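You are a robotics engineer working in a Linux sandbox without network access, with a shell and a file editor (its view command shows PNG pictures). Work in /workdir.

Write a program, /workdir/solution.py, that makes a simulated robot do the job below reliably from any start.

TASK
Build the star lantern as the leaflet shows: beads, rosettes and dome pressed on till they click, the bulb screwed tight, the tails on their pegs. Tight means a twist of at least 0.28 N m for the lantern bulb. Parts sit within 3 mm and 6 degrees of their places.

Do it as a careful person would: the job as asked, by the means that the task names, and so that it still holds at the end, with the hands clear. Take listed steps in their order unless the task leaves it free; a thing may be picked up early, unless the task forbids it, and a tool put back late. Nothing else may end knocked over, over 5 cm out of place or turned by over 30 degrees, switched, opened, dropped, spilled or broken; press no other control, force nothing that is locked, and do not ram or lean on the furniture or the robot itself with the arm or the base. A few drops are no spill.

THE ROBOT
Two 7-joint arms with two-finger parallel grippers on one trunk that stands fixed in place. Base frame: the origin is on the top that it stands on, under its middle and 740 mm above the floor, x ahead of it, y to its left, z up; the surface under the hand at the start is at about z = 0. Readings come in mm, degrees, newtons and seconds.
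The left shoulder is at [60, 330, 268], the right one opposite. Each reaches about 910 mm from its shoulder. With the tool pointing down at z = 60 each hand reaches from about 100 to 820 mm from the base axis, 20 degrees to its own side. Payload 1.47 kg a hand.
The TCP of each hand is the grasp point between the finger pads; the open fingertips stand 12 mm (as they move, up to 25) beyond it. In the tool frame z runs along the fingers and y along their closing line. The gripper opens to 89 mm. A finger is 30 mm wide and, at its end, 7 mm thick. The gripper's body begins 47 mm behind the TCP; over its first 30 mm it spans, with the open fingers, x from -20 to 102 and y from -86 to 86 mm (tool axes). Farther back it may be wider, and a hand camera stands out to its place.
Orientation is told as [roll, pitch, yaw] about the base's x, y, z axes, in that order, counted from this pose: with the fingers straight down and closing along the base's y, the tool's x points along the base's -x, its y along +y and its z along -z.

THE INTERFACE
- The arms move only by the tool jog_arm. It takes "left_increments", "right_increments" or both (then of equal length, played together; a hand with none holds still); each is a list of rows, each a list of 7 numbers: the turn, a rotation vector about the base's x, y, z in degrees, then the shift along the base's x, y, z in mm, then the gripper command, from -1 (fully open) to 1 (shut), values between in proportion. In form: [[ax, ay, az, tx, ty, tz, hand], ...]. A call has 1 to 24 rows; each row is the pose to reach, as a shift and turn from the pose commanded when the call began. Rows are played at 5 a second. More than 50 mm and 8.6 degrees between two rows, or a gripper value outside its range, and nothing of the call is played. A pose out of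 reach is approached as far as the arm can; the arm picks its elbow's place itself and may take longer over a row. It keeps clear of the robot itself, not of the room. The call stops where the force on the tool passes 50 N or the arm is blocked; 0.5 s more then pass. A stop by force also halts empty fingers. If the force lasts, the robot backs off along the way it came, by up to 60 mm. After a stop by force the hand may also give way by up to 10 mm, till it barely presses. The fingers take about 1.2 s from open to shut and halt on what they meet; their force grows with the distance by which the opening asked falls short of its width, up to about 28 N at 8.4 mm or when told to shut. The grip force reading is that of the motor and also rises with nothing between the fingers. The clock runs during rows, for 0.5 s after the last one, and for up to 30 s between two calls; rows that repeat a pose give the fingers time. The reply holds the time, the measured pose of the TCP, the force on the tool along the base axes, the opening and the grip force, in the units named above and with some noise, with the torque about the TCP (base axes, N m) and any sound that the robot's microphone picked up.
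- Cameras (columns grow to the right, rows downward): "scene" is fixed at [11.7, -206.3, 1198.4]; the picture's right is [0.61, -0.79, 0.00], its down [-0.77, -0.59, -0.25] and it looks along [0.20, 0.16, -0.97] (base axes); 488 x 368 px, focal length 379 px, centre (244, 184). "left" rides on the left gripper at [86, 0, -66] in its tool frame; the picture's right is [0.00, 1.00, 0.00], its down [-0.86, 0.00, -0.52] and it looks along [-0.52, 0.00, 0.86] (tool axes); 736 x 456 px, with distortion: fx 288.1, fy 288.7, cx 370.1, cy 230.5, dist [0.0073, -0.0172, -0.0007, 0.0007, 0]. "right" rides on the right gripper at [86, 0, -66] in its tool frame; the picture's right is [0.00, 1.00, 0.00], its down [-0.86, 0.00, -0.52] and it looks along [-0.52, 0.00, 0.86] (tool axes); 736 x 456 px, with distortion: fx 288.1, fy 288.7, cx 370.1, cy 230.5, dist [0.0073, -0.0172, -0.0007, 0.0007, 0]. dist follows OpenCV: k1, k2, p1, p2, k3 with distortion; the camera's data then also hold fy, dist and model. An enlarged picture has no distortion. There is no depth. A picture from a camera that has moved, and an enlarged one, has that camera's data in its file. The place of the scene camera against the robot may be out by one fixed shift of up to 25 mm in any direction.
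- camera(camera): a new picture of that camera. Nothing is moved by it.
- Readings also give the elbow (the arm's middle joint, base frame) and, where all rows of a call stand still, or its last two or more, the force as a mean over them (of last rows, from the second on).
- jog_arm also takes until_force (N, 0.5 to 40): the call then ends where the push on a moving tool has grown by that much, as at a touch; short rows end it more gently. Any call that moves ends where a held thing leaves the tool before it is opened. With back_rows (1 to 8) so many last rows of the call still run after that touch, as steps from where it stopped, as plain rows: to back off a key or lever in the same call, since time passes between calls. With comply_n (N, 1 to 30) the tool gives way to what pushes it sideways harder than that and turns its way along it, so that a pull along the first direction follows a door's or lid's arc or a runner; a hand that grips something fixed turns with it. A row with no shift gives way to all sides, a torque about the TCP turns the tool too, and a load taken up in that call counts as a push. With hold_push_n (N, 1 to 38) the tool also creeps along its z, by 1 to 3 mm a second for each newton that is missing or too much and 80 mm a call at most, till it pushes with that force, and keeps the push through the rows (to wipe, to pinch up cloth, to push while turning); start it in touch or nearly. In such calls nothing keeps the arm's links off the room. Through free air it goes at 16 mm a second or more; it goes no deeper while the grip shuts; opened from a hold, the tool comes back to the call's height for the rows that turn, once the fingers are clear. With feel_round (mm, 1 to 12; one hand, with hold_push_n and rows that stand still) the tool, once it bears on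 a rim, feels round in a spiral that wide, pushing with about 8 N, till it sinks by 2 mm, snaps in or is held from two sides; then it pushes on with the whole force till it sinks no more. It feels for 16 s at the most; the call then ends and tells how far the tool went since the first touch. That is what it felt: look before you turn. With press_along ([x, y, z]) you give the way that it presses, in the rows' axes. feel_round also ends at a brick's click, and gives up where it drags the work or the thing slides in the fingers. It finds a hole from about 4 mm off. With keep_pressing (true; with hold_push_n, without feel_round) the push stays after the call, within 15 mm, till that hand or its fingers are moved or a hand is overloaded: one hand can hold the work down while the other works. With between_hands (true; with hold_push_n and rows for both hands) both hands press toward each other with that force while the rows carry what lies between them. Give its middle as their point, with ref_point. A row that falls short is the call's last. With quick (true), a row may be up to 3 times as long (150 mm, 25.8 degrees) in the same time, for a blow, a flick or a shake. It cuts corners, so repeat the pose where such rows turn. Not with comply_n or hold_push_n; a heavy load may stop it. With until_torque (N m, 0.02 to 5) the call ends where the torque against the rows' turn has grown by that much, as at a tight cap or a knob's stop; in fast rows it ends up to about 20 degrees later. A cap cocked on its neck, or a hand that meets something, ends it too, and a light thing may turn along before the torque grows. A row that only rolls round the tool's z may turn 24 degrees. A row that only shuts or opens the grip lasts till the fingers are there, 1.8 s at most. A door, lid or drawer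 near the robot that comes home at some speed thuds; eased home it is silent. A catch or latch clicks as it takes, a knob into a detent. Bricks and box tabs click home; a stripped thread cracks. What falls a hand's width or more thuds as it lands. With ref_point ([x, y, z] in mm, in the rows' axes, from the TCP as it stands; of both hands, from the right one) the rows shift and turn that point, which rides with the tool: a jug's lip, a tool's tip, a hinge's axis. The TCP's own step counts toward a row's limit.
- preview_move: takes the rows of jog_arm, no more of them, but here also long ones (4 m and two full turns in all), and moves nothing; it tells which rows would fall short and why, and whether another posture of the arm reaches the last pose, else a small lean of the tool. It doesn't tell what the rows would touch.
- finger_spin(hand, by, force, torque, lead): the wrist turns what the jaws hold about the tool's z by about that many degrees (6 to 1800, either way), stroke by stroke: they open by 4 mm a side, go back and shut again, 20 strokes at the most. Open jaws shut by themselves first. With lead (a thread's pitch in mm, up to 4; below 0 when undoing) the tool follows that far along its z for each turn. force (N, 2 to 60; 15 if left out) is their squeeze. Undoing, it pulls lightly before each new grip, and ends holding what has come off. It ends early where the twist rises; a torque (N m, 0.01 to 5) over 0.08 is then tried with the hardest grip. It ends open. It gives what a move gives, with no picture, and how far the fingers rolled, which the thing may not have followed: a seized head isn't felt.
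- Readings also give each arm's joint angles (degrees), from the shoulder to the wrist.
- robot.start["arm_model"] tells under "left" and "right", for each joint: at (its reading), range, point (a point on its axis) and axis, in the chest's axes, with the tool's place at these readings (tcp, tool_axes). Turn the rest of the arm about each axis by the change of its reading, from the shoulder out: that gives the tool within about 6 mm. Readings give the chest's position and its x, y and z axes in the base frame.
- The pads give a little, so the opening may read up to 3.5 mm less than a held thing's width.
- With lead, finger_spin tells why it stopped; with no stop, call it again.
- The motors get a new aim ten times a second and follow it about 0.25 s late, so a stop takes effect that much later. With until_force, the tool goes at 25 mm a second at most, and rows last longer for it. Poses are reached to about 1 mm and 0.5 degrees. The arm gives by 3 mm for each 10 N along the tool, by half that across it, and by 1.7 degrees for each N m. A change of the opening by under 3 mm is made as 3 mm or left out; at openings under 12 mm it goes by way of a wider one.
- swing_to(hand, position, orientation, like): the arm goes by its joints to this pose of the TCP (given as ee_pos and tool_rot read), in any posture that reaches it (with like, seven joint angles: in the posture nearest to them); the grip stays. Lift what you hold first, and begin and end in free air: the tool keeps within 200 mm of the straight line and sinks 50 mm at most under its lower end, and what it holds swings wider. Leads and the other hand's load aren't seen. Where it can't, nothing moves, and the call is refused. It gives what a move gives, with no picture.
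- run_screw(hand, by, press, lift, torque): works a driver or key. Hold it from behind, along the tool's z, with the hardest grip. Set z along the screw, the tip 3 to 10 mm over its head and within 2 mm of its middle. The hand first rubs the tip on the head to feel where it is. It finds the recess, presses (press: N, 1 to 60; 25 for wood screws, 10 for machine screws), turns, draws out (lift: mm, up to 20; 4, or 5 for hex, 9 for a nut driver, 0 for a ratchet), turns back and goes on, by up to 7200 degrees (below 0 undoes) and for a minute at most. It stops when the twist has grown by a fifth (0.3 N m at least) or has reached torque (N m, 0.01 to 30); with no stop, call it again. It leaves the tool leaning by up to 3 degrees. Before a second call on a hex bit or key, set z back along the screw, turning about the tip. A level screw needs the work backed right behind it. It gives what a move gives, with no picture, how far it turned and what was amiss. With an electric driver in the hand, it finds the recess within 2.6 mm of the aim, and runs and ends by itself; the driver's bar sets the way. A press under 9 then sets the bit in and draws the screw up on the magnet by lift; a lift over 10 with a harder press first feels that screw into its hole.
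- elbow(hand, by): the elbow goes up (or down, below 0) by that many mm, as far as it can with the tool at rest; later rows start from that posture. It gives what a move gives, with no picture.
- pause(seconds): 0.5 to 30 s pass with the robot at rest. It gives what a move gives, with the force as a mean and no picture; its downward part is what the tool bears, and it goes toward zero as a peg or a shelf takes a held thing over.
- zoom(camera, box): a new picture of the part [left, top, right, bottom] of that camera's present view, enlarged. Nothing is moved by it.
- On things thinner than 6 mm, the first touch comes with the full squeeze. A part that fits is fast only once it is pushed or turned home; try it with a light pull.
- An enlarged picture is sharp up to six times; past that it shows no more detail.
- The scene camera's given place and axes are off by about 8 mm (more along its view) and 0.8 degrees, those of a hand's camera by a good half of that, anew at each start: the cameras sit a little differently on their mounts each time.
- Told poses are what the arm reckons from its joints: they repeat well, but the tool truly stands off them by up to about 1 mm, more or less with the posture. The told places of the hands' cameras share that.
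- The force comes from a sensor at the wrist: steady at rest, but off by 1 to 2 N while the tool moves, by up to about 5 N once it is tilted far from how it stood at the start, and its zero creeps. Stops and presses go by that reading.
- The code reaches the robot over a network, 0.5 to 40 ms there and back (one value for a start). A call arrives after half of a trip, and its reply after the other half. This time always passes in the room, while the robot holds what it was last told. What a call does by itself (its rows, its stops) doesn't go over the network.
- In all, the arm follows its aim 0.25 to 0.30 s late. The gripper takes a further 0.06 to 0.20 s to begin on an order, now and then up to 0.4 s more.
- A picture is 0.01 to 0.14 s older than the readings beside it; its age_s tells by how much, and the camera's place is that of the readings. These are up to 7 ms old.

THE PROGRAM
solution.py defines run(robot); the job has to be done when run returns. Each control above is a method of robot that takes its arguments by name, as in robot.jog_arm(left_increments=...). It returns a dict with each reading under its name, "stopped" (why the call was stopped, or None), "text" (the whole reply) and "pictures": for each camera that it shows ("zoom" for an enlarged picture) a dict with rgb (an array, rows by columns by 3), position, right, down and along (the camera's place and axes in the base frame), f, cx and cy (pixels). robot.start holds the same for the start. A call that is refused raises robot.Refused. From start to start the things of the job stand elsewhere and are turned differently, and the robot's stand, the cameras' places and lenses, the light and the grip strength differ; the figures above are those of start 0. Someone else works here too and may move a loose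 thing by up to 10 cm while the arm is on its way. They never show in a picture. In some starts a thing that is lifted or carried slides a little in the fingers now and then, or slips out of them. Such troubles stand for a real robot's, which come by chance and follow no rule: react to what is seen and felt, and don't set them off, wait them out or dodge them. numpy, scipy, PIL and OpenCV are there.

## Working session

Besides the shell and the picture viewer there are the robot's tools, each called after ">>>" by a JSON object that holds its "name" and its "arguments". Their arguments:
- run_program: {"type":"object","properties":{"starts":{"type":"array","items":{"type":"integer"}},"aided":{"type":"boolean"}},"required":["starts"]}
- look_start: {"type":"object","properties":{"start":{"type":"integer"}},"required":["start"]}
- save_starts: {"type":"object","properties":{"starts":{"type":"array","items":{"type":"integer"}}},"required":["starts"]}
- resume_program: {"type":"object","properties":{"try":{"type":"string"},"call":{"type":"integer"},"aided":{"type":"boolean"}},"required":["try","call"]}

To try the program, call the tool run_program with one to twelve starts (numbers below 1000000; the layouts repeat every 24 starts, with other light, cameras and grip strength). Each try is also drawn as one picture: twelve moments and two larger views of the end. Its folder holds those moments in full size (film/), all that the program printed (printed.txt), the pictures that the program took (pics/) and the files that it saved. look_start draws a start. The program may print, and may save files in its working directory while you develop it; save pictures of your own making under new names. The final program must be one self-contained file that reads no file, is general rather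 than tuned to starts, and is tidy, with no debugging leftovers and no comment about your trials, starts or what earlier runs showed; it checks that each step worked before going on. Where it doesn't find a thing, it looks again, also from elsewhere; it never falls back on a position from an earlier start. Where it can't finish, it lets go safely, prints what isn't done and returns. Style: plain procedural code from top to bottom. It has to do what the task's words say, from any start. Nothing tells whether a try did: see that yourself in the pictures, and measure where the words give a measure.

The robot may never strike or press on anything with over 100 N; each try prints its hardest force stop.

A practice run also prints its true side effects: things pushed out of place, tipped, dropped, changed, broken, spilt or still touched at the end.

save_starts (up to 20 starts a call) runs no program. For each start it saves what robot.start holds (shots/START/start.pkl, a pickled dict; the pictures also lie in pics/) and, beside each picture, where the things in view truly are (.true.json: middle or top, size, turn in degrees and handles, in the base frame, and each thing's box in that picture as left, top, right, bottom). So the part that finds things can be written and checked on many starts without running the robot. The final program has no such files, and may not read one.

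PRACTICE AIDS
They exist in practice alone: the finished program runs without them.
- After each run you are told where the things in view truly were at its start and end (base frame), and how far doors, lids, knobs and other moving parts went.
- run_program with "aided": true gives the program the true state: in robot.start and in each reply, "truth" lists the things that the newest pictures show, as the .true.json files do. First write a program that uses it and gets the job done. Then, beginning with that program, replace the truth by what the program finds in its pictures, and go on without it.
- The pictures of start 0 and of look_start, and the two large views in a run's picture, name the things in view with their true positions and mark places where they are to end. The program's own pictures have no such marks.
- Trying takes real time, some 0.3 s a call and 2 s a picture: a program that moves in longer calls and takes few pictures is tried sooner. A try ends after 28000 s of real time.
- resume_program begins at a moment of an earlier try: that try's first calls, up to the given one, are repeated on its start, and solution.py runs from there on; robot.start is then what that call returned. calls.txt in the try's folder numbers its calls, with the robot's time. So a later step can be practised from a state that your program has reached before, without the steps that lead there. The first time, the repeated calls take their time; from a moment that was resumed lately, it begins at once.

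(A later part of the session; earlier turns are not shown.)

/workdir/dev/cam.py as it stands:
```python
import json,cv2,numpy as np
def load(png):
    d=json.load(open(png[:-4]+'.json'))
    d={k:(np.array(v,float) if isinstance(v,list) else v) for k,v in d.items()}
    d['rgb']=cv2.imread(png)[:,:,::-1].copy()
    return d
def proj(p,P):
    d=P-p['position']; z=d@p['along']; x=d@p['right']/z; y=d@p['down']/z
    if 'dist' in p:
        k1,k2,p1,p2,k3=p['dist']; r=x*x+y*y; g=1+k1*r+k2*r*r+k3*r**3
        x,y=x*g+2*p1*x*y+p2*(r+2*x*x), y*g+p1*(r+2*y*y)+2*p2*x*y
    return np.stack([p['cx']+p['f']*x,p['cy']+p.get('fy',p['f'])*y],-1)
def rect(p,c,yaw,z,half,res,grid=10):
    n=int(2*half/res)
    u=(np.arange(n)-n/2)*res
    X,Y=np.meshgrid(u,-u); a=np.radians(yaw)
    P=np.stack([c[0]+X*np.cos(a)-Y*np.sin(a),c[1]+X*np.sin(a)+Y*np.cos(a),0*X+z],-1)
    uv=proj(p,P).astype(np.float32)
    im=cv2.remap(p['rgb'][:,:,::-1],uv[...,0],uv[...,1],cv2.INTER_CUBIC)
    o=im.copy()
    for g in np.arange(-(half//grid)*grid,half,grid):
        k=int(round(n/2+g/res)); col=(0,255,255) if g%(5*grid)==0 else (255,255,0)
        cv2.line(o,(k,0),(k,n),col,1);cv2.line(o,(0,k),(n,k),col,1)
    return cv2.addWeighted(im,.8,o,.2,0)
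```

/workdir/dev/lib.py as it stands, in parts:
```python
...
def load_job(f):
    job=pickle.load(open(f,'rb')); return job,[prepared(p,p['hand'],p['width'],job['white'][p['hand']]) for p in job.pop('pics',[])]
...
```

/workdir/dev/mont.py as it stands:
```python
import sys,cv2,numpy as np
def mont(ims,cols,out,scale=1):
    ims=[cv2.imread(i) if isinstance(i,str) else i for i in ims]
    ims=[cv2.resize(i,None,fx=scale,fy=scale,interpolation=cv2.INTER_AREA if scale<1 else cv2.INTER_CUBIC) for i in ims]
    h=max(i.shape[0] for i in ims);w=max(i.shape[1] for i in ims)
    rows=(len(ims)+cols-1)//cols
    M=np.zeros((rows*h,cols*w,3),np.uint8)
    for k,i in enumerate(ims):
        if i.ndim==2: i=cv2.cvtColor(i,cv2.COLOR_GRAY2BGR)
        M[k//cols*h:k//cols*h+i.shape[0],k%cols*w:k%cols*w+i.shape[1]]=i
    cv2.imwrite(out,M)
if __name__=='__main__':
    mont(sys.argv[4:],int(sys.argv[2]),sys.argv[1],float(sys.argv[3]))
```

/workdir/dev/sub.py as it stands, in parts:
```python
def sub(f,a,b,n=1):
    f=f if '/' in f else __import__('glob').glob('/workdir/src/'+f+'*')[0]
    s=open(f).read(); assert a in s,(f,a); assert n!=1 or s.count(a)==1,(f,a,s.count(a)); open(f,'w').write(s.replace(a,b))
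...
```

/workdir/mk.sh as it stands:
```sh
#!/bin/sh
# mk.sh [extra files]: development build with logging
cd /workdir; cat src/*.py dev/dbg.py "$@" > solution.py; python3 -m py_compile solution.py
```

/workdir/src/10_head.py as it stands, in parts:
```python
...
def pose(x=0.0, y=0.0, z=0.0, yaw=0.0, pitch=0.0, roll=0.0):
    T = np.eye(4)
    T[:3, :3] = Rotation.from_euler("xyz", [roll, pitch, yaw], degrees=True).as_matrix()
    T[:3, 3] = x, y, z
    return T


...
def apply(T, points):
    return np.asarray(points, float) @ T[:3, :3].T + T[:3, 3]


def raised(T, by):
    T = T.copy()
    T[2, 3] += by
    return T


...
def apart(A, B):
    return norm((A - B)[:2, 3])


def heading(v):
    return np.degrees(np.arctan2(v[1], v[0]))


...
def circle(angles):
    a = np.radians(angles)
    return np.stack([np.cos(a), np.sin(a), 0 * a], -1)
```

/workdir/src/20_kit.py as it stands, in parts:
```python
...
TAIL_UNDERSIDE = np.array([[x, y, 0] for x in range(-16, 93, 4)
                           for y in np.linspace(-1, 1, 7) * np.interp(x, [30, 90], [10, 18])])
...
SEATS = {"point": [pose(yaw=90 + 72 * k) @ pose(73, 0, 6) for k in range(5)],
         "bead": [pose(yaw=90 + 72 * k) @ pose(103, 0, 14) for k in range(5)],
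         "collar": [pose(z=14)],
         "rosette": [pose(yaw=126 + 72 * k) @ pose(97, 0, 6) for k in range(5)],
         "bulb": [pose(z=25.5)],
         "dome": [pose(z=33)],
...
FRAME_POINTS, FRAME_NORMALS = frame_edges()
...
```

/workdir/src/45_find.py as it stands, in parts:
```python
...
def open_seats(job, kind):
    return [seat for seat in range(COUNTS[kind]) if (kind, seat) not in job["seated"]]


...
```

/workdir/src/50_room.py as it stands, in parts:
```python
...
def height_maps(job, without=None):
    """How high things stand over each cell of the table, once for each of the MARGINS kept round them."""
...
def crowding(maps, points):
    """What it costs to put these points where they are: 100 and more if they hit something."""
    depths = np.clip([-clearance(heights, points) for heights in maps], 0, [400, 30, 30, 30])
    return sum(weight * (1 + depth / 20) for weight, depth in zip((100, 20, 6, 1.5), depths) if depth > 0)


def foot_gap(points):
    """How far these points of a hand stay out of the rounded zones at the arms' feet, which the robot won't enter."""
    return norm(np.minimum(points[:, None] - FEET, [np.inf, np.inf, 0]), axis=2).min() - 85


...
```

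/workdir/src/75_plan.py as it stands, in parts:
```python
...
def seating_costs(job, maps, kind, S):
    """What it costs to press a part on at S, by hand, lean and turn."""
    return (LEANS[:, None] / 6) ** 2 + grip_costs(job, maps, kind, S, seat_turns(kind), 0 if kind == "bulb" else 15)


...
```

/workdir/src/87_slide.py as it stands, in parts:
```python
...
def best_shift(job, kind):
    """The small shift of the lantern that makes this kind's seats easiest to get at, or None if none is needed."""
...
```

```bash
cd /workdir && sed -n 1300,1740p solution.py
```

```text
def best_stance(job, hand, goal, turns=range(0, 360, 5)):
    """The hand's best pose with the held part at the goal; with a round part it may take any of these turns."""
    load, maps, points = job["load"][0], height_maps(job), hand_points(opening(job, hand) + 12)
    H, about = goal @ inv(load["held"]), pose(*goal[:3, 3])
    present = heading(H[:, 1]) - heading(goal[:, 1])
    stances = [about @ pose(yaw=turn - present) @ inv(about) @ H for turn in turns] if load["kind"] in ROUND else [H]
    return min(stances, key=lambda H: stance_cost(job, maps, hand, H, points, 60))


# ---------------------------------------------------------------- handling parts

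def holding(job, hand, kind):
    return abs(opening(job, hand) - GRIPS[kind][2]) < 4.5


def pick(job, hand, thing, grip, roll):
    """Goes over a loose part, looks where exactly it lies and takes it. Returns whether the hand holds it."""
    kind, jaws = thing["kind"], jaw_width(thing["kind"], thing["pose"])
    held, grip = inv(grip) @ pose(z=-rolled(kind, roll)[2, 3]), rolled(kind, roll) @ grip
    points = np.vstack([hand_points(jaws), hand_points(GRIPS[kind][2])])
    if not (park(job, other(hand)) and go(job, hand, raised(doorstep(thing["pose"] @ grip, points), 70), jaws)):
        return False
    pic = photo(job, hand)
    T, match = fit_resting(job, pic, kind, thing["pose"], 16)
    colour = colour_share(job, pic, kind, T)
    room = crowding(height_maps(job, thing), apply(thing["pose"] @ grip, points))
    forget(job, thing)
    if match + colour < 1.15 or min(match, colour) < 0.25:
        return False
    thing, H = dict(thing, pose=T, held=held), T @ grip
    note_things(job, [pic], [thing])
    job["loose"].append(thing)
    if crowding(height_maps(job, thing), apply(H, points)) > room + 90:
        return False
    door, clear = doorstep(H, points), apply(T, corners_of(kind))[:, 2].max() + 10 - apply(H, points)[:, 2].min()
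    move(job, hand, [raised(door, min(clear, 65))])
    if apart(door, H):
        move(job, hand, [door], until_force=6)
    if move(job, hand, [H], until_force=6) and not is_at(job, hand, H):
        move(job, hand, [H], until_force=6)
    if is_at(job, hand, H):
        set_fingers(job, hand, 0)
    if is_at(job, hand, H) and holding(job, hand, kind):
        job["load"] = [thing]
    else:
        set_fingers(job, hand, jaws)
        job["barred"].append((hand, H))
    job["loose"].pop()
    if apart(door, H):
        move(job, hand, [raised(door, 2), raised(door, 50)], step=8)
    elif not job["load"]:
        rise(job, hand, 70)
    return bool(job["load"])


def carry(job, hand, H):
    """Carries the held part to this pose of the hand. Returns whether it got there, still held."""
    for _ in range(3):
        if travel(job, hand, H) and holding(job, hand, job["load"][0]["kind"]):
            return True
        set_fingers(job, hand, 0)
        if not holding(job, hand, job["load"][0]["kind"]):
            return False
        if travel(job, hand, aloft(hand, hand_pose(job, hand))):
            swing(job, hand, aloft(hand, H))
    job["barred"].append((hand, H))
    return False


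def measure_load(job, hand, pic):
    """Finds how the part sits in the fingers, where it may have slid."""
    load, H = job["load"][0], hand_pose(job, hand)
    kind, guess = load["kind"], H @ load["held"]
    pic = close_up(job, pic, apply(guess, corners_of(kind)))
    leeway = [2, 1.5, 1.3, 0.5, 2, 0.01 if kind in ROUND else 1]
    load["pose"], best = guess, 0.0
    for reach, least in (([1.5, 1.5, 0, 0, 0, 0], 0.38), ([4, 0, 4, 0, 4, 0], 0.52), ([8, 0, 6, 0, 10, 0], 0.56),
                         ([12, 0, 10, 0, 24, 0], 0.58)):
        T, match = fit_part(job, pic, kind, guess, reach, np.maximum(leeway, np.array(reach) / 3), H)
        if match > max(least, best + (0.05 if kind in ROUND else 0.03)):
            load["pose"], best = T, match
        if best > (0.8 if kind in ROUND else 0.9):
            break
    load["held"] = inv(H) @ (load["pose"] if tilt(load["pose"]) > 2 else level(load["pose"]))


def measure_frame(job, pic):
    """The frame's pose as this picture has it, or None if the frame isn't about where it was."""
    for turn in (0, 4, -4, 8, -8, 12, -12):
        frame, match = fit_frame(job, pic, job["frame"] @ pose(yaw=turn), [4, 4, 1, 0.2, 0.2, 2], 5 + abs(turn) / 4)
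        if match > 0.7:
            job["frame"], job["frame lost"] = at_height(level(frame), 0), False
            return frame
    job["frame lost"] = True
    return None


def release(job, hand):
    """Opens the fingers and draws them up and away."""
    load = job["load"].pop()
    job["last seen"] = (hand_pose(job, hand) @ load["held"])[:3, 3]
    if opening(job, hand) > 6:
        set_fingers(job, hand, opening(job, hand) + 12)
    rise(job, hand, 60)


def set_down(job, hand, spot):
    """Puts the held part on the table at this pose, or else where the hand is, and lets go of it."""
    load = job["load"][0]
    kind, upright = load["kind"], tilt(spot) < 1
    if holding(job, hand, kind) and carry(job, hand, raised(best_stance(job, hand, spot), 15)):
        measure_load(job, hand, photo(job, hand))
        load["pose"] = at_height(level(load["pose"]) if upright else load["pose"], spot[2, 3])
        move(job, hand, [raised(load["pose"] @ inv(load["held"]), 10)], step=6)
    if holding(job, hand, kind):
        lowest = apply(hand_pose(job, hand) @ load["held"], corners_of(kind))[:, 2].min()
        move(job, hand, [raised(hand_pose(job, hand), -lowest - 4)], step=3, until_force=4)
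    release(job, hand)


def line_up(job, hand, seat):
    """Brings the held part exactly over its seat. Returns the hand's pose for the seated part, or None."""
    load = job["load"][0]
    kind, S = load["kind"], SEATS[load["kind"]][seat]
    above = ENTRIES[kind] - S[2, 3] + 10
    H = best_stance(job, hand, job["frame"] @ S, seat_turns(kind))
    if not carry(job, hand, raised(H, above)):
        return None
    for _ in range(4):
        pic, load["pose"] = photo(job, hand), hand_pose(job, hand) @ load["held"]
        frame = measure_frame(job, pic)
        if frame is None or not holding(job, hand, kind):
            return None
        measure_load(job, hand, pic)
        turned = load["pose"] if kind in ROUND else frame @ S
        H = pose(*(frame @ S)[:3, 3], heading(turned[:, 0])) @ inv(load["held"])
        change = to_vector(inv(raised(H, above)) @ hand_pose(job, hand))
        if norm(change) < 5:
            return H
        move(job, hand, [raised(H, above)])
    return None


def lower_onto(job, hand, H):
    """Lowers the held part over its peg, dabbing round for the peg if need be. Returns whether it went on."""
    kind = job["load"][0]["kind"]
    clear = ENTRIES[kind] - SEATS[kind][0][2, 3] + 3
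    for aside in [np.zeros(3), *1.2 * circle([0, 180, 60, 240, 120, 300]), *2.3 * circle([0, 180])]:
        aim = pose(*level(H)[:3, :3] @ aside) @ H
        for heights, force in (([clear] * 3 + [3, 2, 1, 0, -1, -2], 4), ([], 8)):
            move(job, hand, [raised(aim, z) for z in [*heights, -3]], step=2, until_force=force)
            if hand_pose(job, hand)[2, 3] < H[2, 3] + RESTS[kind] or not holding(job, hand, kind):
                return holding(job, hand, kind)
        clear = max(clear, hand_pose(job, hand)[2, 3] - H[2, 3] + 3)
    return False


def press(job, hand, force):
    """Presses straight down, then harder if it hasn't clicked. Returns whether it clicked."""
    clicks, here = job["clicks"], hand_pose(job, hand)
    bearing, out = arm_state(hand, here)[:2]
    for push in (force, force + 6):
        missing = push - job["read"][hand + "_wrist_force"][2]
        # The loaded arm gives way outward, so it is aimed inward; drawn in it is stiff, so it goes more slowly.
        goal = pose(*-0.1 * missing * circle(bearing)) @ raised(hand_pose(job, hand), -0.45 * missing - 2)
        move(job, hand, [goal], step=np.clip(out / 330, 0.025 * push, 1.2), until_force=float(np.clip(missing, 1, 40)))
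        if job["clicks"] > clicks:
            return True
    return False


def press_home(job, kind, seat):
    """Presses on a part's top with the shut fingers. Returns whether it clicked."""
    clicks, maps = job["clicks"], height_maps(job)
    top = job["frame"] @ SEATS[kind][seat] @ pose(z=height_of(kind) + 12)
    stances = [(hand, top @ pose(yaw=turn, pitch=lean) @ pose(z=finger_length(0)))
               for hand in SIDES for turn in turns_of(kind) for lean in LEANS[:5]]
    hand, H = min(stances, key=lambda stance: stance_cost(job, maps, *stance, hand_points(0), 30) + tilt(stance[1]))
    if park(job, other(hand)) and go(job, hand, raised(H, 10), 0):
        set_fingers(job, hand, 0)
        move(job, hand, [raised(H, -14)], step=3, until_force=4)
        if hand_pose(job, hand)[2, 3] < H[2, 3] - 2:
            press(job, hand, 30)
        rise(job, hand, 60)
    return job["clicks"] > clicks


def sits_right(job, pic, kind, seat):
    """Whether the picture shows a part on this seat."""
    frame = measure_frame(job, pic)
    if frame is None:
        return False
    S = raised(frame @ SEATS[kind][seat], 6 if kind == "bulb" else 0.4)
    T, match = fit_resting(job, pic, kind, S, 4)
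    miss = to_vector(inv(S) @ T)
    return match > 0.4 and colour_share(job, pic, kind, T) > 0.5 and norm(miss[:3]) < 2.8 and norm(miss[3:]) < 6


def fit_on(job, hand, seat):
    """Puts the held part on this seat, presses it if it is to click, and lets go. Returns whether it got there."""
    kind, clicks = job["load"][0]["kind"], job["clicks"]
    for last in (False, False, True):
        H = line_up(job, hand, seat) if holding(job, hand, kind) else None
        if H is None:
            return False
        on = lower_onto(job, hand, H)
        if job["clicks"] > clicks or (on and (kind not in CLICKING or press(job, hand, 24) or last)):
            break
        rise(job, hand, H[2, 3] + ENTRIES[kind] - SEATS[kind][seat][2, 3] + 10 - hand_pose(job, hand)[2, 3])
    else:
        job["barred"].append((hand, H))
        return False
    if kind == "bulb":      # after its first turn it stands in the socket by itself
        command(job, "finger_spin", hand=hand, by=400, force=15, torque=0.07, lead=3)
    release(job, hand)
    job["seated"].append((kind, seat))
    right = sits_right(job, photo(job, hand), kind, seat)
    if job["clicks"] > clicks if kind in CLICKING else right and kind != "bulb":
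        job["done"].append((kind, seat))
    return True


# ---------------------------------------------------------------- the bulb's thread

def hold_frame(job, hand):
    """Pins the frame's rim to the table with shut fingers, leaning away from the other hand at the hub."""
    maps, hub = height_maps(job), job["frame"][:3, 3]

    def cost(H):
        own, others = (abs(wrap(heading(H[:3, 3] - hub) - heading(SHOULDERS[h] - hub))) for h in (hand, other(hand)))
        return stance_cost(job, maps, hand, H, hand_points(0), 60) + own / 20 + max(0, 120 - others) / 5

    H = min((job["frame"] @ pose(yaw=angle) @ pose(132, 0, 16) @ pose(pitch=30) @ pose(0, 0, finger_length(0), turn)
             for angle in range(0, 360, 36) for turn in (90, -90)), key=cost)
    if not go(job, hand, raised(H, 25), 0) or not move(job, hand, [raised(H, -14)], step=4, until_force=4):
        return False
    move(job, hand, [hand_pose(job, hand)] * 6, hold_push_n=18, press_along=[0, 0, -1], keep_pressing=True)
    return job["read"][hand + "_wrist_force"][2] > 8


def bulb_gap(job, hand):
    """How far the bulb stands over its seat."""
    pic = photo(job, hand)
    frame = measure_frame(job, pic)
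    S = (job["frame"] if frame is None else frame) @ SEATS["bulb"][0]
    pic = close_up(job, pic, apply(S, corners_of("bulb")))
    T, match = fit_part(job, pic, "bulb", raised(S, 3), [0, 0, 6, 0, 0, 0], [0.3, 0.3, 9, 0.3, 0.3, 0.01])
    return T[2, 3] - S[2, 3]


def tighten_bulb(job):
    """Screws the bulb tight with one hand while the other holds the frame. Returns whether it is tight."""
    maps, points = height_maps(job), hand_points(40)
    stances = [(hand, raised(job["frame"] @ SEATS["bulb"][0] @ grip_pose("bulb", turn, 0), 4))
               for hand in SIDES for turn in turns_of("bulb")]
    hand, H = min(stances, key=lambda stance: stance_cost(job, maps, stance[0], raised(stance[1], 40), points, 20)
                  + arm_state(*stance)[1] / 200)
    tight = False
    if park(job, other(hand)) and go(job, hand, raised(H, 50), 42) and hold_frame(job, other(hand)):
        frame = measure_frame(job, photo(job, hand))
        for attempt in range(0 if frame is None else 2):
            H[:2, 3] = job["frame"][:2, 3]
            if move(job, hand, [raised(H, 35), H], until_force=8):
                break
            if attempt:     # it went tight too early, so it is cocked: back it out and start again
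                command(job, "finger_spin", hand=hand, by=-300, force=28, lead=-3)
            command(job, "finger_spin", hand=hand, by=1100, force=28, torque=0.36, lead=3)
            tight = "rose to the torque" in job["read"]["text"]
            set_fingers(job, hand, 42)
            move(job, hand, [raised(H, 50)])
            if not tight or bulb_gap(job, hand) < 2.5:
                break
        move(job, hand, [raised(H, 50)])
    rise(job, other(hand), 30)
    park(job, other(hand))
    return tight


# ---------------------------------------------------------------- making room round the lantern

def best_shift(job, kind):
    """The small shift of the lantern that makes this kind's seats easiest to get at, or None if none is needed."""
    maps, cleared = height_maps(job, "lantern"), height_maps(dict(job, loose=[]), "lantern")

    def troubles(shift):
        seats = [shift @ job["frame"] @ SEATS[kind][seat] for seat in open_seats(job, kind)]
        return [min(seating_costs(job, cleared, kind, S).min(), 500)
                + 3 * (kind == "tail") * crowding(cleared, apply(raised(S, -5), TAIL_UNDERSIDE)) for S in seats]

    def cost(shift):
        swept = np.vstack([apply(raised(pose(*share * shift[:2, 3]) @ job["frame"], -5), FRAME_POINTS)
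                           for share in (0.35, 0.7, 1)])
        return sum(troubles(shift)) + 2 * crowding(maps, swept) + norm(shift[:2, 3]) / 5

    if max(troubles(pose())) < 22:
        return None
    shifts = [pose(*by * circle(angle)) for by in (8, 16, 26, 36) for angle in range(0, 360, 24)]
    best = min((shift for shift in shifts if apart(shift @ job["frame"], job["home"]) < 39), key=cost, default=pose())
    return best if cost(best) < sum(troubles(pose())) - 8 else None


def make_room(job, kind):
    """Slides the lantern by its middle if this kind's seats need room. Returns whether it set about that."""
    shift = best_shift(job, kind) if job["slides"].count(kind) < 2 and COUNTS[kind] > 1 else None
    if shift is None:
        job["slides"] += [kind] * 2
        return False
    job["slides"].append(kind)
    handle, S = ("dome", SEATS["dome"][0]) if kind == "tail" else ("hub", pose())
    maps, width = height_maps(job, "lantern"), GRIPS[handle][2]
    cost, hand, grip = best_grip(handle, *(grip_costs(job, maps, handle, T @ job["frame"] @ S, turns_of(handle))
                                           for T in (pose(), shift)))
    there = cost < 100 and park(job, other(hand)) and go(job, hand, raised(job["frame"] @ S @ grip, 55), width + 16)
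    if there and measure_frame(job, photo(job, hand)) is not None:
        H = job["frame"] @ S @ grip
        if not move(job, hand, [raised(H, 45), H], until_force=8):
            set_fingers(job, hand, width - 5)
            move(job, hand, [shift @ H], step=4, until_force=12)
            job["frame"] = pose(*(hand_pose(job, hand) - H)[:2, 3]) @ job["frame"]
            set_fingers(job, hand, width + 16)
        rise(job, hand, 60)
        measure_frame(job, photo(job, hand))
    return True


# ---------------------------------------------------------------- the job

def secure(job, kind, seat):
    """Looks again at a part that has been put on and makes it fast; one that is gone or won't click is fitted anew."""
    job["last seen"] = (job["frame"] @ SEATS[kind][seat])[:3, 3]
    if not any(sits_right(job, pic, kind, seat) for pic in pictures_of(job, job["last seen"], 220, 15)):
        if not job["frame lost"]:
            job["seated"].remove((kind, seat))
    elif kind in CLICKING and not press_home(job, kind, seat):
        job["seated"].remove((kind, seat))
        job["loose"].append({"kind": kind, "pose": raised(job["frame"] @ SEATS[kind][seat], 1.5), "score": 3.0})
    elif kind != "bulb" or tighten_bulb(job):
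        job["done"].append((kind, seat))


def move_part(job, kind):
    """Moves a loose part of this kind to a seat, or else to a better spot. Returns False if no hand can get at it."""
    fallen = [thing for thing in loose_things(job, kind)
              if tilt(thing["pose"]) > 1 or thing["pose"][2, 3] > 1 or apart(thing["pose"], job["frame"]) < 140]
    step = plan_righting(job, fallen[0]) if fallen else plan(job, kind)
    if step["cost"] > 500:
        forget(job, step["thing"])
        return False
    hand = step["hand"]
    if pick(job, hand, step["thing"], step["grip"], step["roll"]):
        load = job["load"][0]
        if step["seat"] is None:
            set_down(job, hand, step["spot"])
            if not fallen and apart(load["pose"], step["spot"]) < 20:
                job["loose"].append(load)
        elif not fit_on(job, hand, step["seat"]):
            set_down(job, hand, best_spot(job, hand, kind, inv(load["held"]), pose()))
    return True


def fit_all(job, kind):
    """Fits all parts of one kind. Returns whether they are in their places and fast."""
    fruitless = 0
    for _ in range(12 + 6 * COUNTS[kind]):
        unsure = [seat for seat in range(COUNTS[kind]) if (kind, seat) in set(job["seated"]) - set(job["done"])]
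        wanted, known = len(open_seats(job, kind)), len(loose_things(job, kind))
        if not (unsure or wanted) or fruitless > 2:
            break
        if job["frame lost"]:
            search_frame(job)
            fruitless += job["frame lost"]
        elif unsure:
            secure(job, kind, unsure[0])
        elif known < wanted and not (known and fruitless):
            search_part(job, kind)
            fruitless += len(loose_things(job, kind)) == known
        elif not make_room(job, kind):
            fruitless += not move_part(job, kind)
    return all((kind, seat) in job["done"] for seat in range(COUNTS[kind]))


def inspect(job):
    """Looks the lantern over and frees the seats of parts that have come off. Returns whether none has."""
    pics = list(pictures_of_frame(job))
    gone = [(kind, seat) for kind, seat in job["done"] if pics and kind != "bulb"
            and max(colour_share(job, pic, kind, job["frame"] @ SEATS[kind][seat]) for pic in pics) < 0.25]
    for name in ("seated", "done"):
        job[name] = [part for part in job[name] if part not in gone]
    return not gone


def new_job(robot):
    return {
        "robot": robot,
        "read": robot.start,                            # the latest readings
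        "grip": dict.fromkeys(SIDES, -1.0),             # the latest gripper commands
        "clicks": 0,                                    # how many have been heard
        "fix": dict.fromkeys(SIDES, np.eye(4)),         # each camera's true pose in its told one
        "white": dict.fromkeys(SIDES, 1.0),             # each camera's colour cast
        "frame": None,                                  # the pose of the lantern's frame
        "frame lost": False,
        "slides": [],                                   # the kinds for which the lantern was slid or needn't be
        "clutter": np.zeros(GRID.shape[:2], np.float32),
        "loose": [],                                    # parts that lie about
        "load": [],                                     # the part in a hand, if there is one
        "last seen": np.array([300.0, 0, 0]),           # where a search begins
        "seated": [],                                   # (kind, seat) of the parts that have been put on
        "done": [],                                     # those of them that have been checked and are fast
        "barred": [],                                   # (hand, pose) where a move has failed
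    }


def run(robot):
    job = new_job(robot)
    try:
        if survey(job):
            for _ in range(3):
                if not all(fit_all(job, kind) for kind in COUNTS) or inspect(job):
                    break
        else:
            print("The lantern's frame wasn't found.")
    except robot.Refused as refusal:
        print("The robot refused a move:", refusal)
    for hand in SIDES:
        if job["load"] and job["grip"][hand] == 1:
            set_down(job, hand, at_height(level(job["load"][0]["pose"]), 0))
    for hand in SIDES:
        park(job, hand)
    left = [f"{count} x {kind}" for kind in COUNTS
            if (count := sum((kind, seat) not in job["done"] for seat in range(COUNTS[kind])))]
    print("Not fitted: " + ", ".join(left) if left else "The lantern is built.")
```

View /workdir/runs/038_start132/film.png

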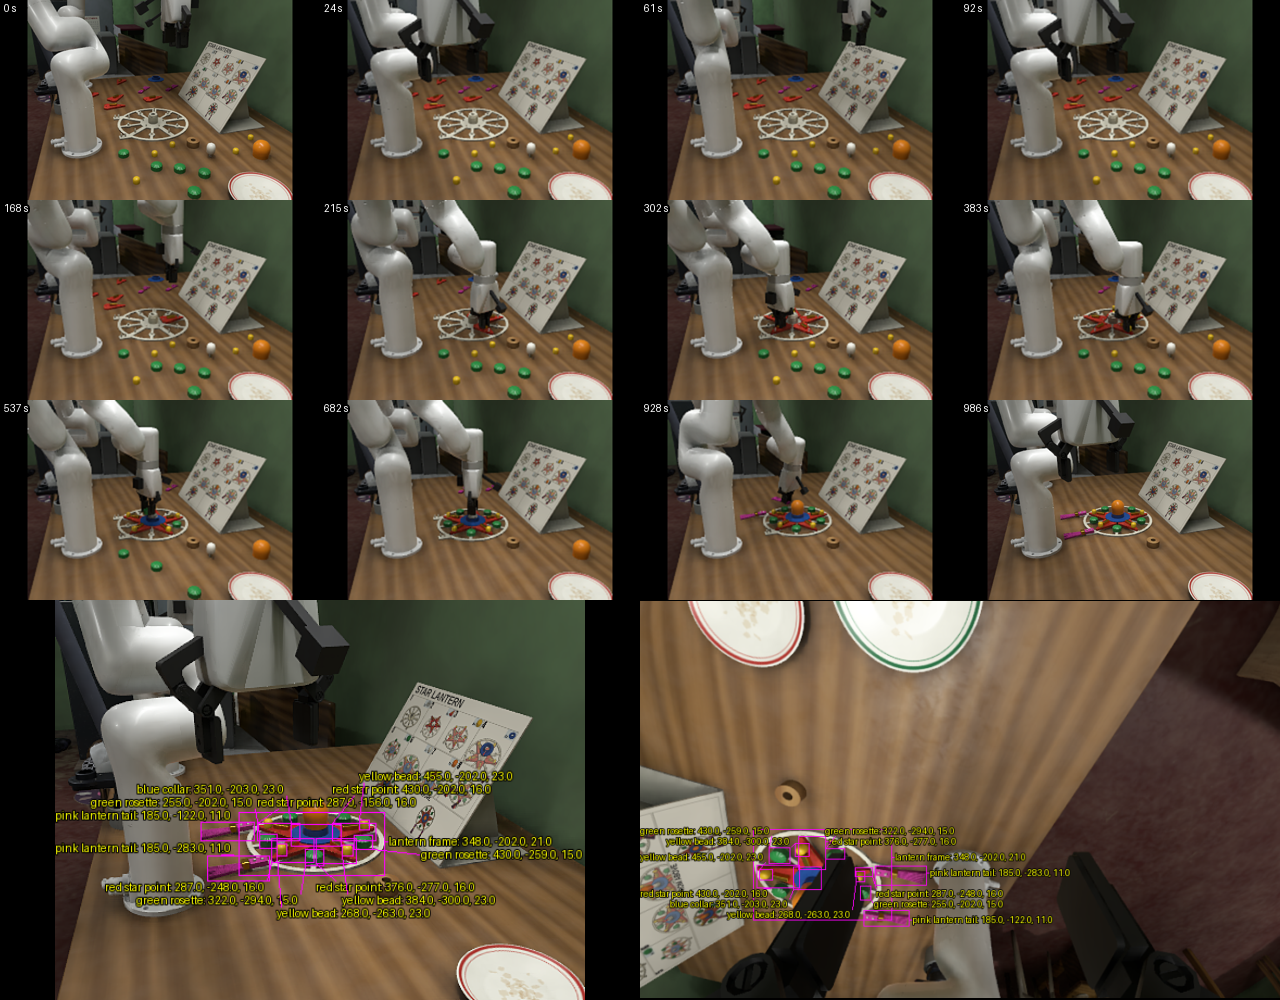

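```bash
cd /workdir && grep -l "shift tail" runs/03[3-8]_*/log.txt | while read f; do echo $f $(grep "shift tail" $f); done; ls dev | tr '\n' ' '; cat dev/lib.py | head -60; cat dev/dbg.py | head -70
```

```text
runs/034_start101/log.txt shift tail [-15.65 -3.33] 67.95 3.66
runs/035_start12/log.txt shift tail [24.09 26.75] 6992.4 27.4
runs/036_start15/log.txt shift tail [-35.21 -7.48] 1268.0 7.71
runs/036_start18/log.txt shift tail [-18. 31.18] 1058.65 18.56
runs/038_start132/log.txt shift tail [24.09 26.75] 6992.41 27.44
runs/038_start137/log.txt shift tail [ 8.03 24.73] 65.87 21.47
runs/038_start139/log.txt shift tail [26. 0.] 6500.98 10.37
D.pkl D2.pkl J19.pkl J22.pkl J8.pkl base.py cam.py dbg.py drop.py e1.py e2.py e3.py e4.py embed.py held.pkl job0.py jobr.py jobx.py leaf.pkl lib.py mkjob.py mont.py pv.py rep.py rv.py shift.py src_old1 strays.pkl sub.py t1.py t10.py t11.py t12.py t13.py t14.py t15.py t16.py t17.py t18.py t19.py t2.py t20.py t21.py t22.py t23.py t24.py t25.py t26.py t27.py t28.py t29.py t3.py t30.py t31.py t32.py t33.py t34.py t35.py t36.py t37.py t38.py t39.py t4.py t40.py t41.py t42.py t43.py t44.py t45.py t46.py t47.py t48.py t49.py t5.py t50.py t51.py t6.py t7.py t8.py t9.py v0.py white.pkl x1.py x10.py x2.py x3.py x4.py x5.py x6.py x7.py x8.py x9.py xc.py import glob,pickle,sys,json
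sys.path.insert(0,'/workdir/dev')
exec(compile(''.join(open(f).read() for f in sorted(glob.glob('/workdir/src/*.py'))),'SRC','exec'))
from mont import mont
from cam import load
np.set_printoptions(precision=2,suppress=True,linewidth=170)
def draw(job,pic,kind,T,im=None,col=(0,255,0)):
    if im is None: im=(255*(pic['rgb'][:,:,::-1]/255)**.8).astype(np.uint8).copy()
    M=inv(camera_pose(job,pic))@T
    P=FRAME_POINTS if kind=="frame" else outline(pic,kind,M)[0]
    for u,v in np.clip(pixels(pic,apply(M,P)),-100,2000): cv2.circle(im,(int(round(u)),int(round(v))),1,col,-1)
    return im
KN={'lantern frame':'frame','red star point':'point','blue collar':'collar','pink lantern tail':'tail','yellow bead':'bead','green rosette':'rosette'}
def truth_list(t):
    out={}
    for x in t:
        k=KN.get(x['name'],'bulb' if 'bulb' in x['name'] else 'dome' if 'dome' in x['name'] else x['name'])
        T=pose(*x['centre'][:2],0,x['yaw'])@{'frame':pose(0,2.5),'point':pose(-4.3),'tail':pose(-38)}.get(k,np.eye(4))
        out[(k,*x['centre'])]={'kind':k,'pose':T}
    return list(out.values())
def survey_data(s):
    d=glob.glob(f'/workdir/runs/00[78]_start{s}')[0]
    fs=[f for f in sorted(glob.glob(d+'/pics/*.png')) if 'scene' not in f][:10]
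    return [prepared(load(f),'left' if 'left' in f else 'right',89) for f in fs],truth_list(pickle.load(open(d+'/truth.pkl','rb')))
def log(*a): pass
def truths(run):
    f=open(run+'/truths.pkl','rb'); out=[]
    try:
        while 1: out.append(pickle.load(f))
    except EOFError: return out
def load_job(f):
    job=pickle.load(open(f,'rb')); return job,[prepared(p,p['hand'],p['width'],job['white'][p['hand']]) for p in job.pop('pics',[])]
def draw_map(job,centre,half=300,hands=(),scale=2):
    h=height_maps(job)[0]
    im=cv2.applyColorMap(np.uint8(255*np.sqrt((h/350).clip(0,1))),cv2.COLORMAP_JET); im[h==0]=0
    im=cv2.resize(im,None,fx=scale,fy=scale,interpolation=cv2.INTER_NEAREST)
    for P in hands:
        for p in P:
            if p[2]<120: cv2.circle(im,tuple(np.int32((p[1::-1]-CORNER[::-1])/CELL*scale+scale/2)),1,(255,255,255),-1)
    im=np.pad(im,((400,400),(400,400),(0,0))); i,j=np.int32((np.array(centre[:2])-CORNER)/CELL*scale)+400; n=int(half/CELL*scale)
    return im[i-n:i+n,j-n:j+n][::-1,::-1].copy()
def rectified(job,pic,centre,half=300,n=480,z=5):
    x,y=np.meshgrid(np.linspace(half,-half,n),np.linspace(half,-half,n),indexing='ij'); P=np.stack([x+centre[0],y+centre[1],0*x+z],-1)
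    return np.uint8(255*(sample(pic['rgb'],pixels(pic,apply(inv(camera_pose(job,pic)),P)))[...,::-1]/255)**.7).copy()
import re
def run_calls(run):
    """call number -> (hand, H, width) of the latest reading of each hand, and the text lines following"""
    out={}; last={}; n=0
    for l in open(run+'/log.txt'):
        m=re.match(r' +# (\d+) t\d+ \S+ (l|r) .*?\[([-\d., ]+)\] \[([-\d., ]+)\] F .* w ([-\d.]+)',l)
        if m:
            p,r=eval(m.group(3)),eval(m.group(4)); last=dict(last); last[{'l':'left','r':'right'}[m.group(2)]]=(pose(*p,*r[::-1]),float(m.group(5)))
        m=re.match(r' +# (\d+)',l)
        if m: n=int(m.group(1)); out[n]=dict(last,lines=[])
        elif n: out[n]['lines'].append(l.strip())
    return out
def run_job(run):
    job=pickle.load(open(run+'/survey.pkl','rb')); job.pop('pics'); job['calls']=run_calls(run); job['run']=run; return job
def run_pic(job,n):
    fs=sorted((f for f in glob.glob(job['run']+'/pics/*.png') if '/000_' not in f),key=lambda f:int(f.split('/')[-1].split('_')[0]))
import pickle as _pk, time as _tm
np.set_printoptions(precision=2,suppress=True,linewidth=200)
_L=[]
def log(*a):
    if not _L: _L.append(open('log.txt','w'))
    print(*[round(float(x),2) if isinstance(x,(float,np.floating)) else x for x in a],file=_L[0],flush=True)
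def slim(pic): return {k:v for k,v in pic.items() if k not in('light','hue','sat','val','masks','fingers')}
def dump(job,name,**more): _pk.dump(dict({k:v for k,v in job.items() if k not in('robot','read')},**more),open(name+'.pkl','wb'))
class Spy:
    def __init__(s,robot): s.r=robot; s.start=robot.start; s.Refused=robot.Refused; s.n=0
    def __getattr__(s,name):
        def f(**kw):
            s.n+=1
            try: r=getattr(s.r,name)(**kw)
            except s.Refused as e:
                log('   #',s.n,name,'REFUSED',e); raise
            if name in('camera','zoom'):
                log('   #',s.n,name)
                if 'truth' in r and name=='camera': _pk.dump((s.n,[{k:v for k,v in t.items() if k not in('box','handles')} for t in r['truth']]),open('truths.pkl','ab'))
                return r
            h=kw.get('hand') or ('left' if 'left_increments' in kw else 'right')
            if h+'_ee_pos' not in r: log('   #',s.n,name,r['text'][:150]); return r
            extra=[l.split('; the commanded pose')[0] for l in r['text'].split('\n') if l and 'joints allow' not in l and not l.startswith(('left_','right_','time_s','chest','head pan'))]
            log('   #',s.n,'t%.0f'%r['time_s'],name[:6],h[0],{k:v for k,v in kw.items() if 'incr' not in k and k not in('hand','like','position','orientation')} or '',r[h+'_ee_pos'],r[h+'_tool_rot'],'F',r[h+'_wrist_force'],'Tz',r[h+'_wrist_torque'][2],'w',r[h+'_width'],r[h+'_finger_force'],'J',np.int32(r[h+'_joint angles'])[[0,1,2,4]],' | '.join(extra).replace('the force on the tool changed by as much as was asked','FORCE').split("; the commanded pose")[0].replace(' (right hand)','').replace(' (left hand)','')[:400])
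            return r
        return f
_run=run
def run(robot):
    import traceback
    try: _run(robot)
    except Exception: log('CRASH',traceback.format_exc()); print('CRASH')
```

```bash
cd /workdir && cat > dev/t52.py <<'EOF'
exec(open('/workdir/dev/lib.py').read())
for run in sys.argv[1:]:
    job,_=load_job(run+'/after_dome.pkl'); kind='tail'
    maps, cleared = height_maps(job, "lantern"), height_maps(dict(job, loose=[]), "lantern")
    print(run, job['frame'][:2,3], heading(job['frame'][:,0]), job['home'][:2,3])
    rows=[]
    for by in (0,16,26,36,44):
        for angle in range(0,360,12) if by else [0]:
            shift=pose(*by*circle(angle))
            seats=[shift@job['frame']@SEATS[kind][s] for s in (0,1)]
            sc=[min(seating_costs(job,cleared,kind,S).min(),500) for S in seats]
            cr=[3*crowding(cleared,apply(raised(S,-5),TAIL_UNDERSIDE)) for S in seats]
            fg=[foot_gap(apply(raised(S,35),TAIL_UNDERSIDE)) for S in seats]
            swept=np.vstack([apply(raised(pose(*share*shift[:2,3])@job['frame'],-5),FRAME_POINTS) for share in (.35,.7,1)])
            sw=2*crowding(maps,swept)
            rows.append((sum(sc)+sum(cr)+sw+by/5,by,angle,np.round(sc,1),np.round(cr,1),np.round(fg,1),round(sw,1)))
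    for r in sorted(rows,key=lambda r:r[0])[:12]: print('  ',round(r[0],1),*r[1:])
EOF
python3 dev/t52.py runs/038_start132 runs/038_start137 runs/038_start139
```

```text
runs/038_start132 [ 325.98 -229.01] -90.3997278440332 [ 326.37 -226.15]
   21.9 44 12 [0.6 5. ] [0 0] [110.3   4.2] 7.5
   22.7 44 24 [0.6 5.8] [0 0] [116.9   3.3] 7.5
   24.9 44 36 [0.6 8.1] [0 0] [122.3   1.3] 7.5
   25.0 44 348 [0.7 8. ] [0 0] [94.2  3.2] 7.5
   27.3 36 36 [0.6 8.2] [ 0.  11.2] [115.5  -6.2] 0
   27.4 36 48 [0.6 8.4] [ 0.  11.2] [118.9  -8.8] 0
   28.8 44 48 [0.6 8.2] [ 0.  11.2] [126.3  -1.5] 0
   29.0 44 60 [0.6 8.4] [ 0.  11.2] [128.9  -5.2] 0
   29.4 44 72 [0.6 8.8] [ 0.  11.2] [130.   -9.7] 0
   34.7 36 12 [0.6 8.1] [ 0.  11.2] [105.4  -3.7] 7.5
   34.7 36 24 [0.6 8.2] [ 0.  11.2] [110.9  -4.5] 7.5
   34.7 36 0 [0.7 8.1] [ 0.  11.2] [99.  -3.7] 7.5
runs/038_start137 [ 346.46 -209.94] -93.82280804905938 [ 347.51 -205.63]
   16.9 36 108 [0.6 9.1] [0 0] [153.7   2.1] 0
   18.4 44 108 [0.6 9.1] [0 0] [160.4   7.1] 0
   21.5 26 72 [0.5 8.2] [0 0] [150.1   7.3] 7.5
   21.6 26 84 [0.5 8.4] [0 0] [149.5   4.3] 7.5
   21.9 26 96 [0.6 8.7] [0 0] [147.8   0.6] 7.5
   23.5 36 84 [0.5 8.3] [0 0] [159.2  12.2] 7.5
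   23.8 36 96 [0.5 8.5] [0 0] [157.1   7.5] 7.5
   24.2 16 108 [0.6 9.2] [ 0.  11.2] [137.   -8.4] 0
   25.0 44 84 [0.5 8.2] [0 0] [167.1  18.8] 7.5
   25.3 44 96 [0.5 8.4] [0 0] [164.5  13.5] 7.5
   26.2 26 108 [0.6 9.2] [ 0.  11.2] [145.3  -3.6] 0
   27.6 26 120 [ 0.6 10.5] [ 0.  11.2] [141.9  -8.4] 0
runs/038_start139 [ 342.3  -213.16] -89.84255207362396 [ 341.36 -211.07]
   10.2 26 12 [0.6 4.4] [0 0] [118.4   5.9] 0
   10.4 26 0 [0.6 4.6] [0 0] [113.8   5.2] 0
   10.4 26 24 [0.6 4.6] [0 0] [122.4   5.9] 0
   10.7 36 12 [0.5 3. ] [0 0] [124.6  15.8] 0
   10.8 36 0 [0.5 3.1] [0 0] [118.3  14.9] 0
   10.8 36 24 [0.5 3.1] [0 0] [129.9  15.7] 0
   10.9 36 348 [0.6 3.2] [0 0] [111.4  13.1] 0
   11.0 36 36 [0.5 3.2] [0 0] [134.2  14.6] 0
   11.0 26 348 [0.6 5.2] [0 0] [108.7   3.8] 0
   11.1 26 36 [0.5 5.4] [0 0] [125.6   5. ] 0
   11.3 36 336 [0.6 3.5] [0 0] [104.1  10.3] 0
   11.3 36 48 [0.5 3.6] [0 0] [137.3  12.5] 0
```

```bash
cd /workdir && grep -n "def best_shift" -A 24 src/*.py | cut -c1-170; cat dev/sub.py
```

```text
src/87_slide.py:3:def best_shift(job, kind):
src/87_slide.py-4-    """The small shift of the lantern that makes this kind's seats easiest to get at, or None if none is needed."""
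src/87_slide.py-5-    maps, cleared = height_maps(job, "lantern"), height_maps(dict(job, loose=[]), "lantern")
src/87_slide.py-6-
src/87_slide.py-7-    def troubles(shift):
src/87_slide.py-8-        seats = [shift @ job["frame"] @ SEATS[kind][seat] for seat in open_seats(job, kind)]
src/87_slide.py-9-        return [min(seating_costs(job, cleared, kind, S).min(), 500)
src/87_slide.py-10-                + 3 * (kind == "tail") * crowding(cleared, apply(raised(S, -5), TAIL_UNDERSIDE)) for S in seats]
src/87_slide.py-11-
src/87_slide.py-12-    def cost(shift):
src/87_slide.py-13-        swept = np.vstack([apply(raised(pose(*share * shift[:2, 3]) @ job["frame"], -5), FRAME_POINTS)
src/87_slide.py-14-                           for share in (0.35, 0.7, 1)])
src/87_slide.py-15-        return sum(troubles(shift)) + 2 * crowding(maps, swept) + norm(shift[:2, 3]) / 5
src/87_slide.py-16-
src/87_slide.py-17-    if max(troubles(pose())) < 22:
src/87_slide.py-18-        return None
src/87_slide.py-19-    shifts = [pose(*by * circle(angle)) for by in (8, 16, 26, 36) for angle in range(0, 360, 24)]
src/87_slide.py-20-    best = min((shift for shift in shifts if apart(shift @ job["frame"], job["home"]) < 39), key=cost, default=pose())
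src/87_slide.py-21-    log("shift", kind, best[:2, 3], sum(troubles(pose())), cost(best))
src/87_slide.py-22-    return best if cost(best) < sum(troubles(pose())) - 8 else None
src/87_slide.py-23-
src/87_slide.py-24-
src/87_slide.py-25-def make_room(job, kind):
src/87_slide.py-26-    """Slides the lantern by its middle if this kind's seats need room. Returns whether it set about that."""
src/87_slide.py-27-    shift = best_shift(job, kind) if job["slides"].count(kind) < 2 and COUNTS[kind] > 1 else None
def sub(f,a,b,n=1):
    f=f if '/' in f else __import__('glob').glob('/workdir/src/'+f+'*')[0]
    s=open(f).read(); assert a in s,(f,a); assert n!=1 or s.count(a)==1,(f,a,s.count(a)); open(f,'w').write(s.replace(a,b))
def func(f,name,text):
    """replace a top-level function"""
    import re
    f=__import__('glob').glob('/workdir/src/'+f+'*')[0]; s=open(f).read()
    a=s.index('def '+name+'('); b=s.index('\n\n\n',a)+3
    open(f,'w').write(s[:a]+(text.strip('\n')+'\n\n\n' if text else '')+s[b:])
```

```bash
cd /workdir && cp -r src src_bak7 && python3 - <<'EOF'
exec(open('dev/sub.py').read())
sub('87','''    def troubles(shift):
        seats = [shift @ job["frame"] @ SEATS[kind][seat] for seat in open_seats(job, kind)]
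        return [min(seating_costs(job, cleared, kind, S).min(), 500)
                + 3 * (kind == "tail") * crowding(cleared, apply(raised(S, -5), TAIL_UNDERSIDE)) for S in seats]
''','''    def overhang(S):
        """A tail's far end needs room on the table, and past the arms' feet on its way down."""
        ends = [apply(raised(S, z), TAIL_UNDERSIDE) for z in (-5, 40)]
        return 3 * (crowding(cleared, ends[0]) + max(0, -foot_gap(ends[1]))) if kind == "tail" else 0

    def troubles(shift):
        seats = [shift @ job["frame"] @ SEATS[kind][seat] for seat in open_seats(job, kind)]
        return [min(seating_costs(job, cleared, kind, S).min(), 500) + overhang(S) for S in seats]
''')
sub('87','for by in (8, 16, 26, 36)','for by in (8, 16, 25, 34, 42)')
sub('87','job["home"]) < 39)','job["home"]) < 45)')
EOF
cat > dev/t53.py <<'EOF'
exec(open('/workdir/dev/lib.py').read())
def log(*a): print('   ',*[round(float(x),1) if isinstance(x,float) else x for x in a])
seen=set()
for f in sorted(glob.glob('/workdir/runs/03*/after_dome.pkl'))[::-1]:
    n=int(f.split('start')[1].split('/')[0])
    if n%24 in seen or '/037' in f or '/035_start20' in f: continue
    seen.add(n%24)
    job,_=load_job(f); job.setdefault('home',job['frame'])
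    print(f,n%24,[round(foot_gap(apply(raised(job['frame']@S,40),TAIL_UNDERSIDE)),1) for S in SEATS['tail']])
    s=best_shift(job,'tail')
    if s is not None: print('    ->',s[:2,3],apart(s@job['frame'],job['home']),[round(foot_gap(apply(raised(s@job['frame']@S,40),TAIL_UNDERSIDE)),1) for S in SEATS['tail']])
print(sorted(seen))
EOF
python3 dev/t53.py
```

```text
/workdir/runs/038_start142/after_dome.pkl 22 [np.float64(357.0), np.float64(223.7)]
/workdir/runs/038_start139/after_dome.pkl 19 [np.float64(103.5), np.float64(-20.4)]
    shift tail [34.  0.] 6562.3 10.5
    -> [34.  0.] 34.997908465645764 [np.float64(117.1), np.float64(12.4)]
/workdir/runs/038_start137/after_dome.pkl 17 [np.float64(123.9), np.float64(-14.7)]
    shift tail [ 7.73 23.78] 109.9 21.3
    -> [ 7.73 23.78] 20.575831120900798 [np.float64(148.9), np.float64(5.8)]
/workdir/runs/038_start136/after_dome.pkl 16 [np.float64(145.2), np.float64(303.8)]
/workdir/runs/038_start134/after_dome.pkl 14 [np.float64(122.4), np.float64(4.7)]
/workdir/runs/038_start133/after_dome.pkl 13 [np.float64(180.8), np.float64(50.3)]
/workdir/runs/038_start132/after_dome.pkl 12 [np.float64(85.8), np.float64(-39.9)]
    shift tail [38.37 17.08] 7112.0 24.5
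    -> [38.37 17.08] 40.55232200828921 [np.float64(115.1), np.float64(0.6)]
/workdir/runs/038_start120/after_dome.pkl 0 [np.float64(300.4), np.float64(188.0)]
/workdir/runs/036_start9/after_dome.pkl 9 [np.float64(291.0), np.float64(182.4)]
/workdir/runs/036_start7/after_dome.pkl 7 [np.float64(194.4), np.float64(48.8)]
/workdir/runs/036_start3/after_dome.pkl 3 [np.float64(98.4), np.float64(-7.0)]
    shift tail [10.71 11.89] 41.1 8.2
    -> [10.71 11.89] 11.556348653857656 [np.float64(113.8), np.float64(5.1)]
/workdir/runs/036_start21/after_dome.pkl 21 [np.float64(317.0), np.float64(197.4)]
/workdir/runs/036_start20/after_dome.pkl 20 [np.float64(87.5), np.float64(14.9)]
/workdir/runs/036_start18/after_dome.pkl 18 [np.float64(55.1), np.float64(213.9)]
    shift tail [-4.39 41.77] 1058.6 17.3
    -> [-4.39 41.77] 39.23200884826202 [np.float64(53.8), np.float64(213.4)]
/workdir/runs/036_start15/after_dome.pkl 15 [np.float64(290.0), np.float64(351.9)]
    shift tail [-33.26  -7.07] 1268.0 7.3
    -> [-33.26  -7.07] 33.030723764143 [np.float64(256.1), np.float64(321.3)]
/workdir/runs/034_start107/after_dome.pkl 11 [np.float64(208.6), np.float64(56.9)]
/workdir/runs/034_start106/after_dome.pkl 10 [np.float64(192.3), np.float64(47.1)]
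/workdir/runs/034_start102/after_dome.pkl 6 [np.float64(205.0), np.float64(56.3)]
/workdir/runs/034_start101/after_dome.pkl 5 [np.float64(308.5), np.float64(261.8)]
    shift tail [-15.65  -3.33] 68.0 3.7
    -> [-15.65  -3.33] 24.441287326344707 [np.float64(295.7), np.float64(246.2)]
/workdir/runs/034_start100/after_dome.pkl 4 [np.float64(101.0), np.float64(-6.0)]
    shift tail [7.31 3.25] 38.0 10.2
    -> [7.31 3.25] 6.870445851593457 [np.float64(107.2), np.float64(1.6)]
[0, 3, 4, 5, 6, 7, 9, 10, 11, 12, 13, 14, 15, 16, 17, 18, 19, 20, 21, 22]
```

```bash
cd /workdir && ./mk.sh
```

```text
(no output)
```

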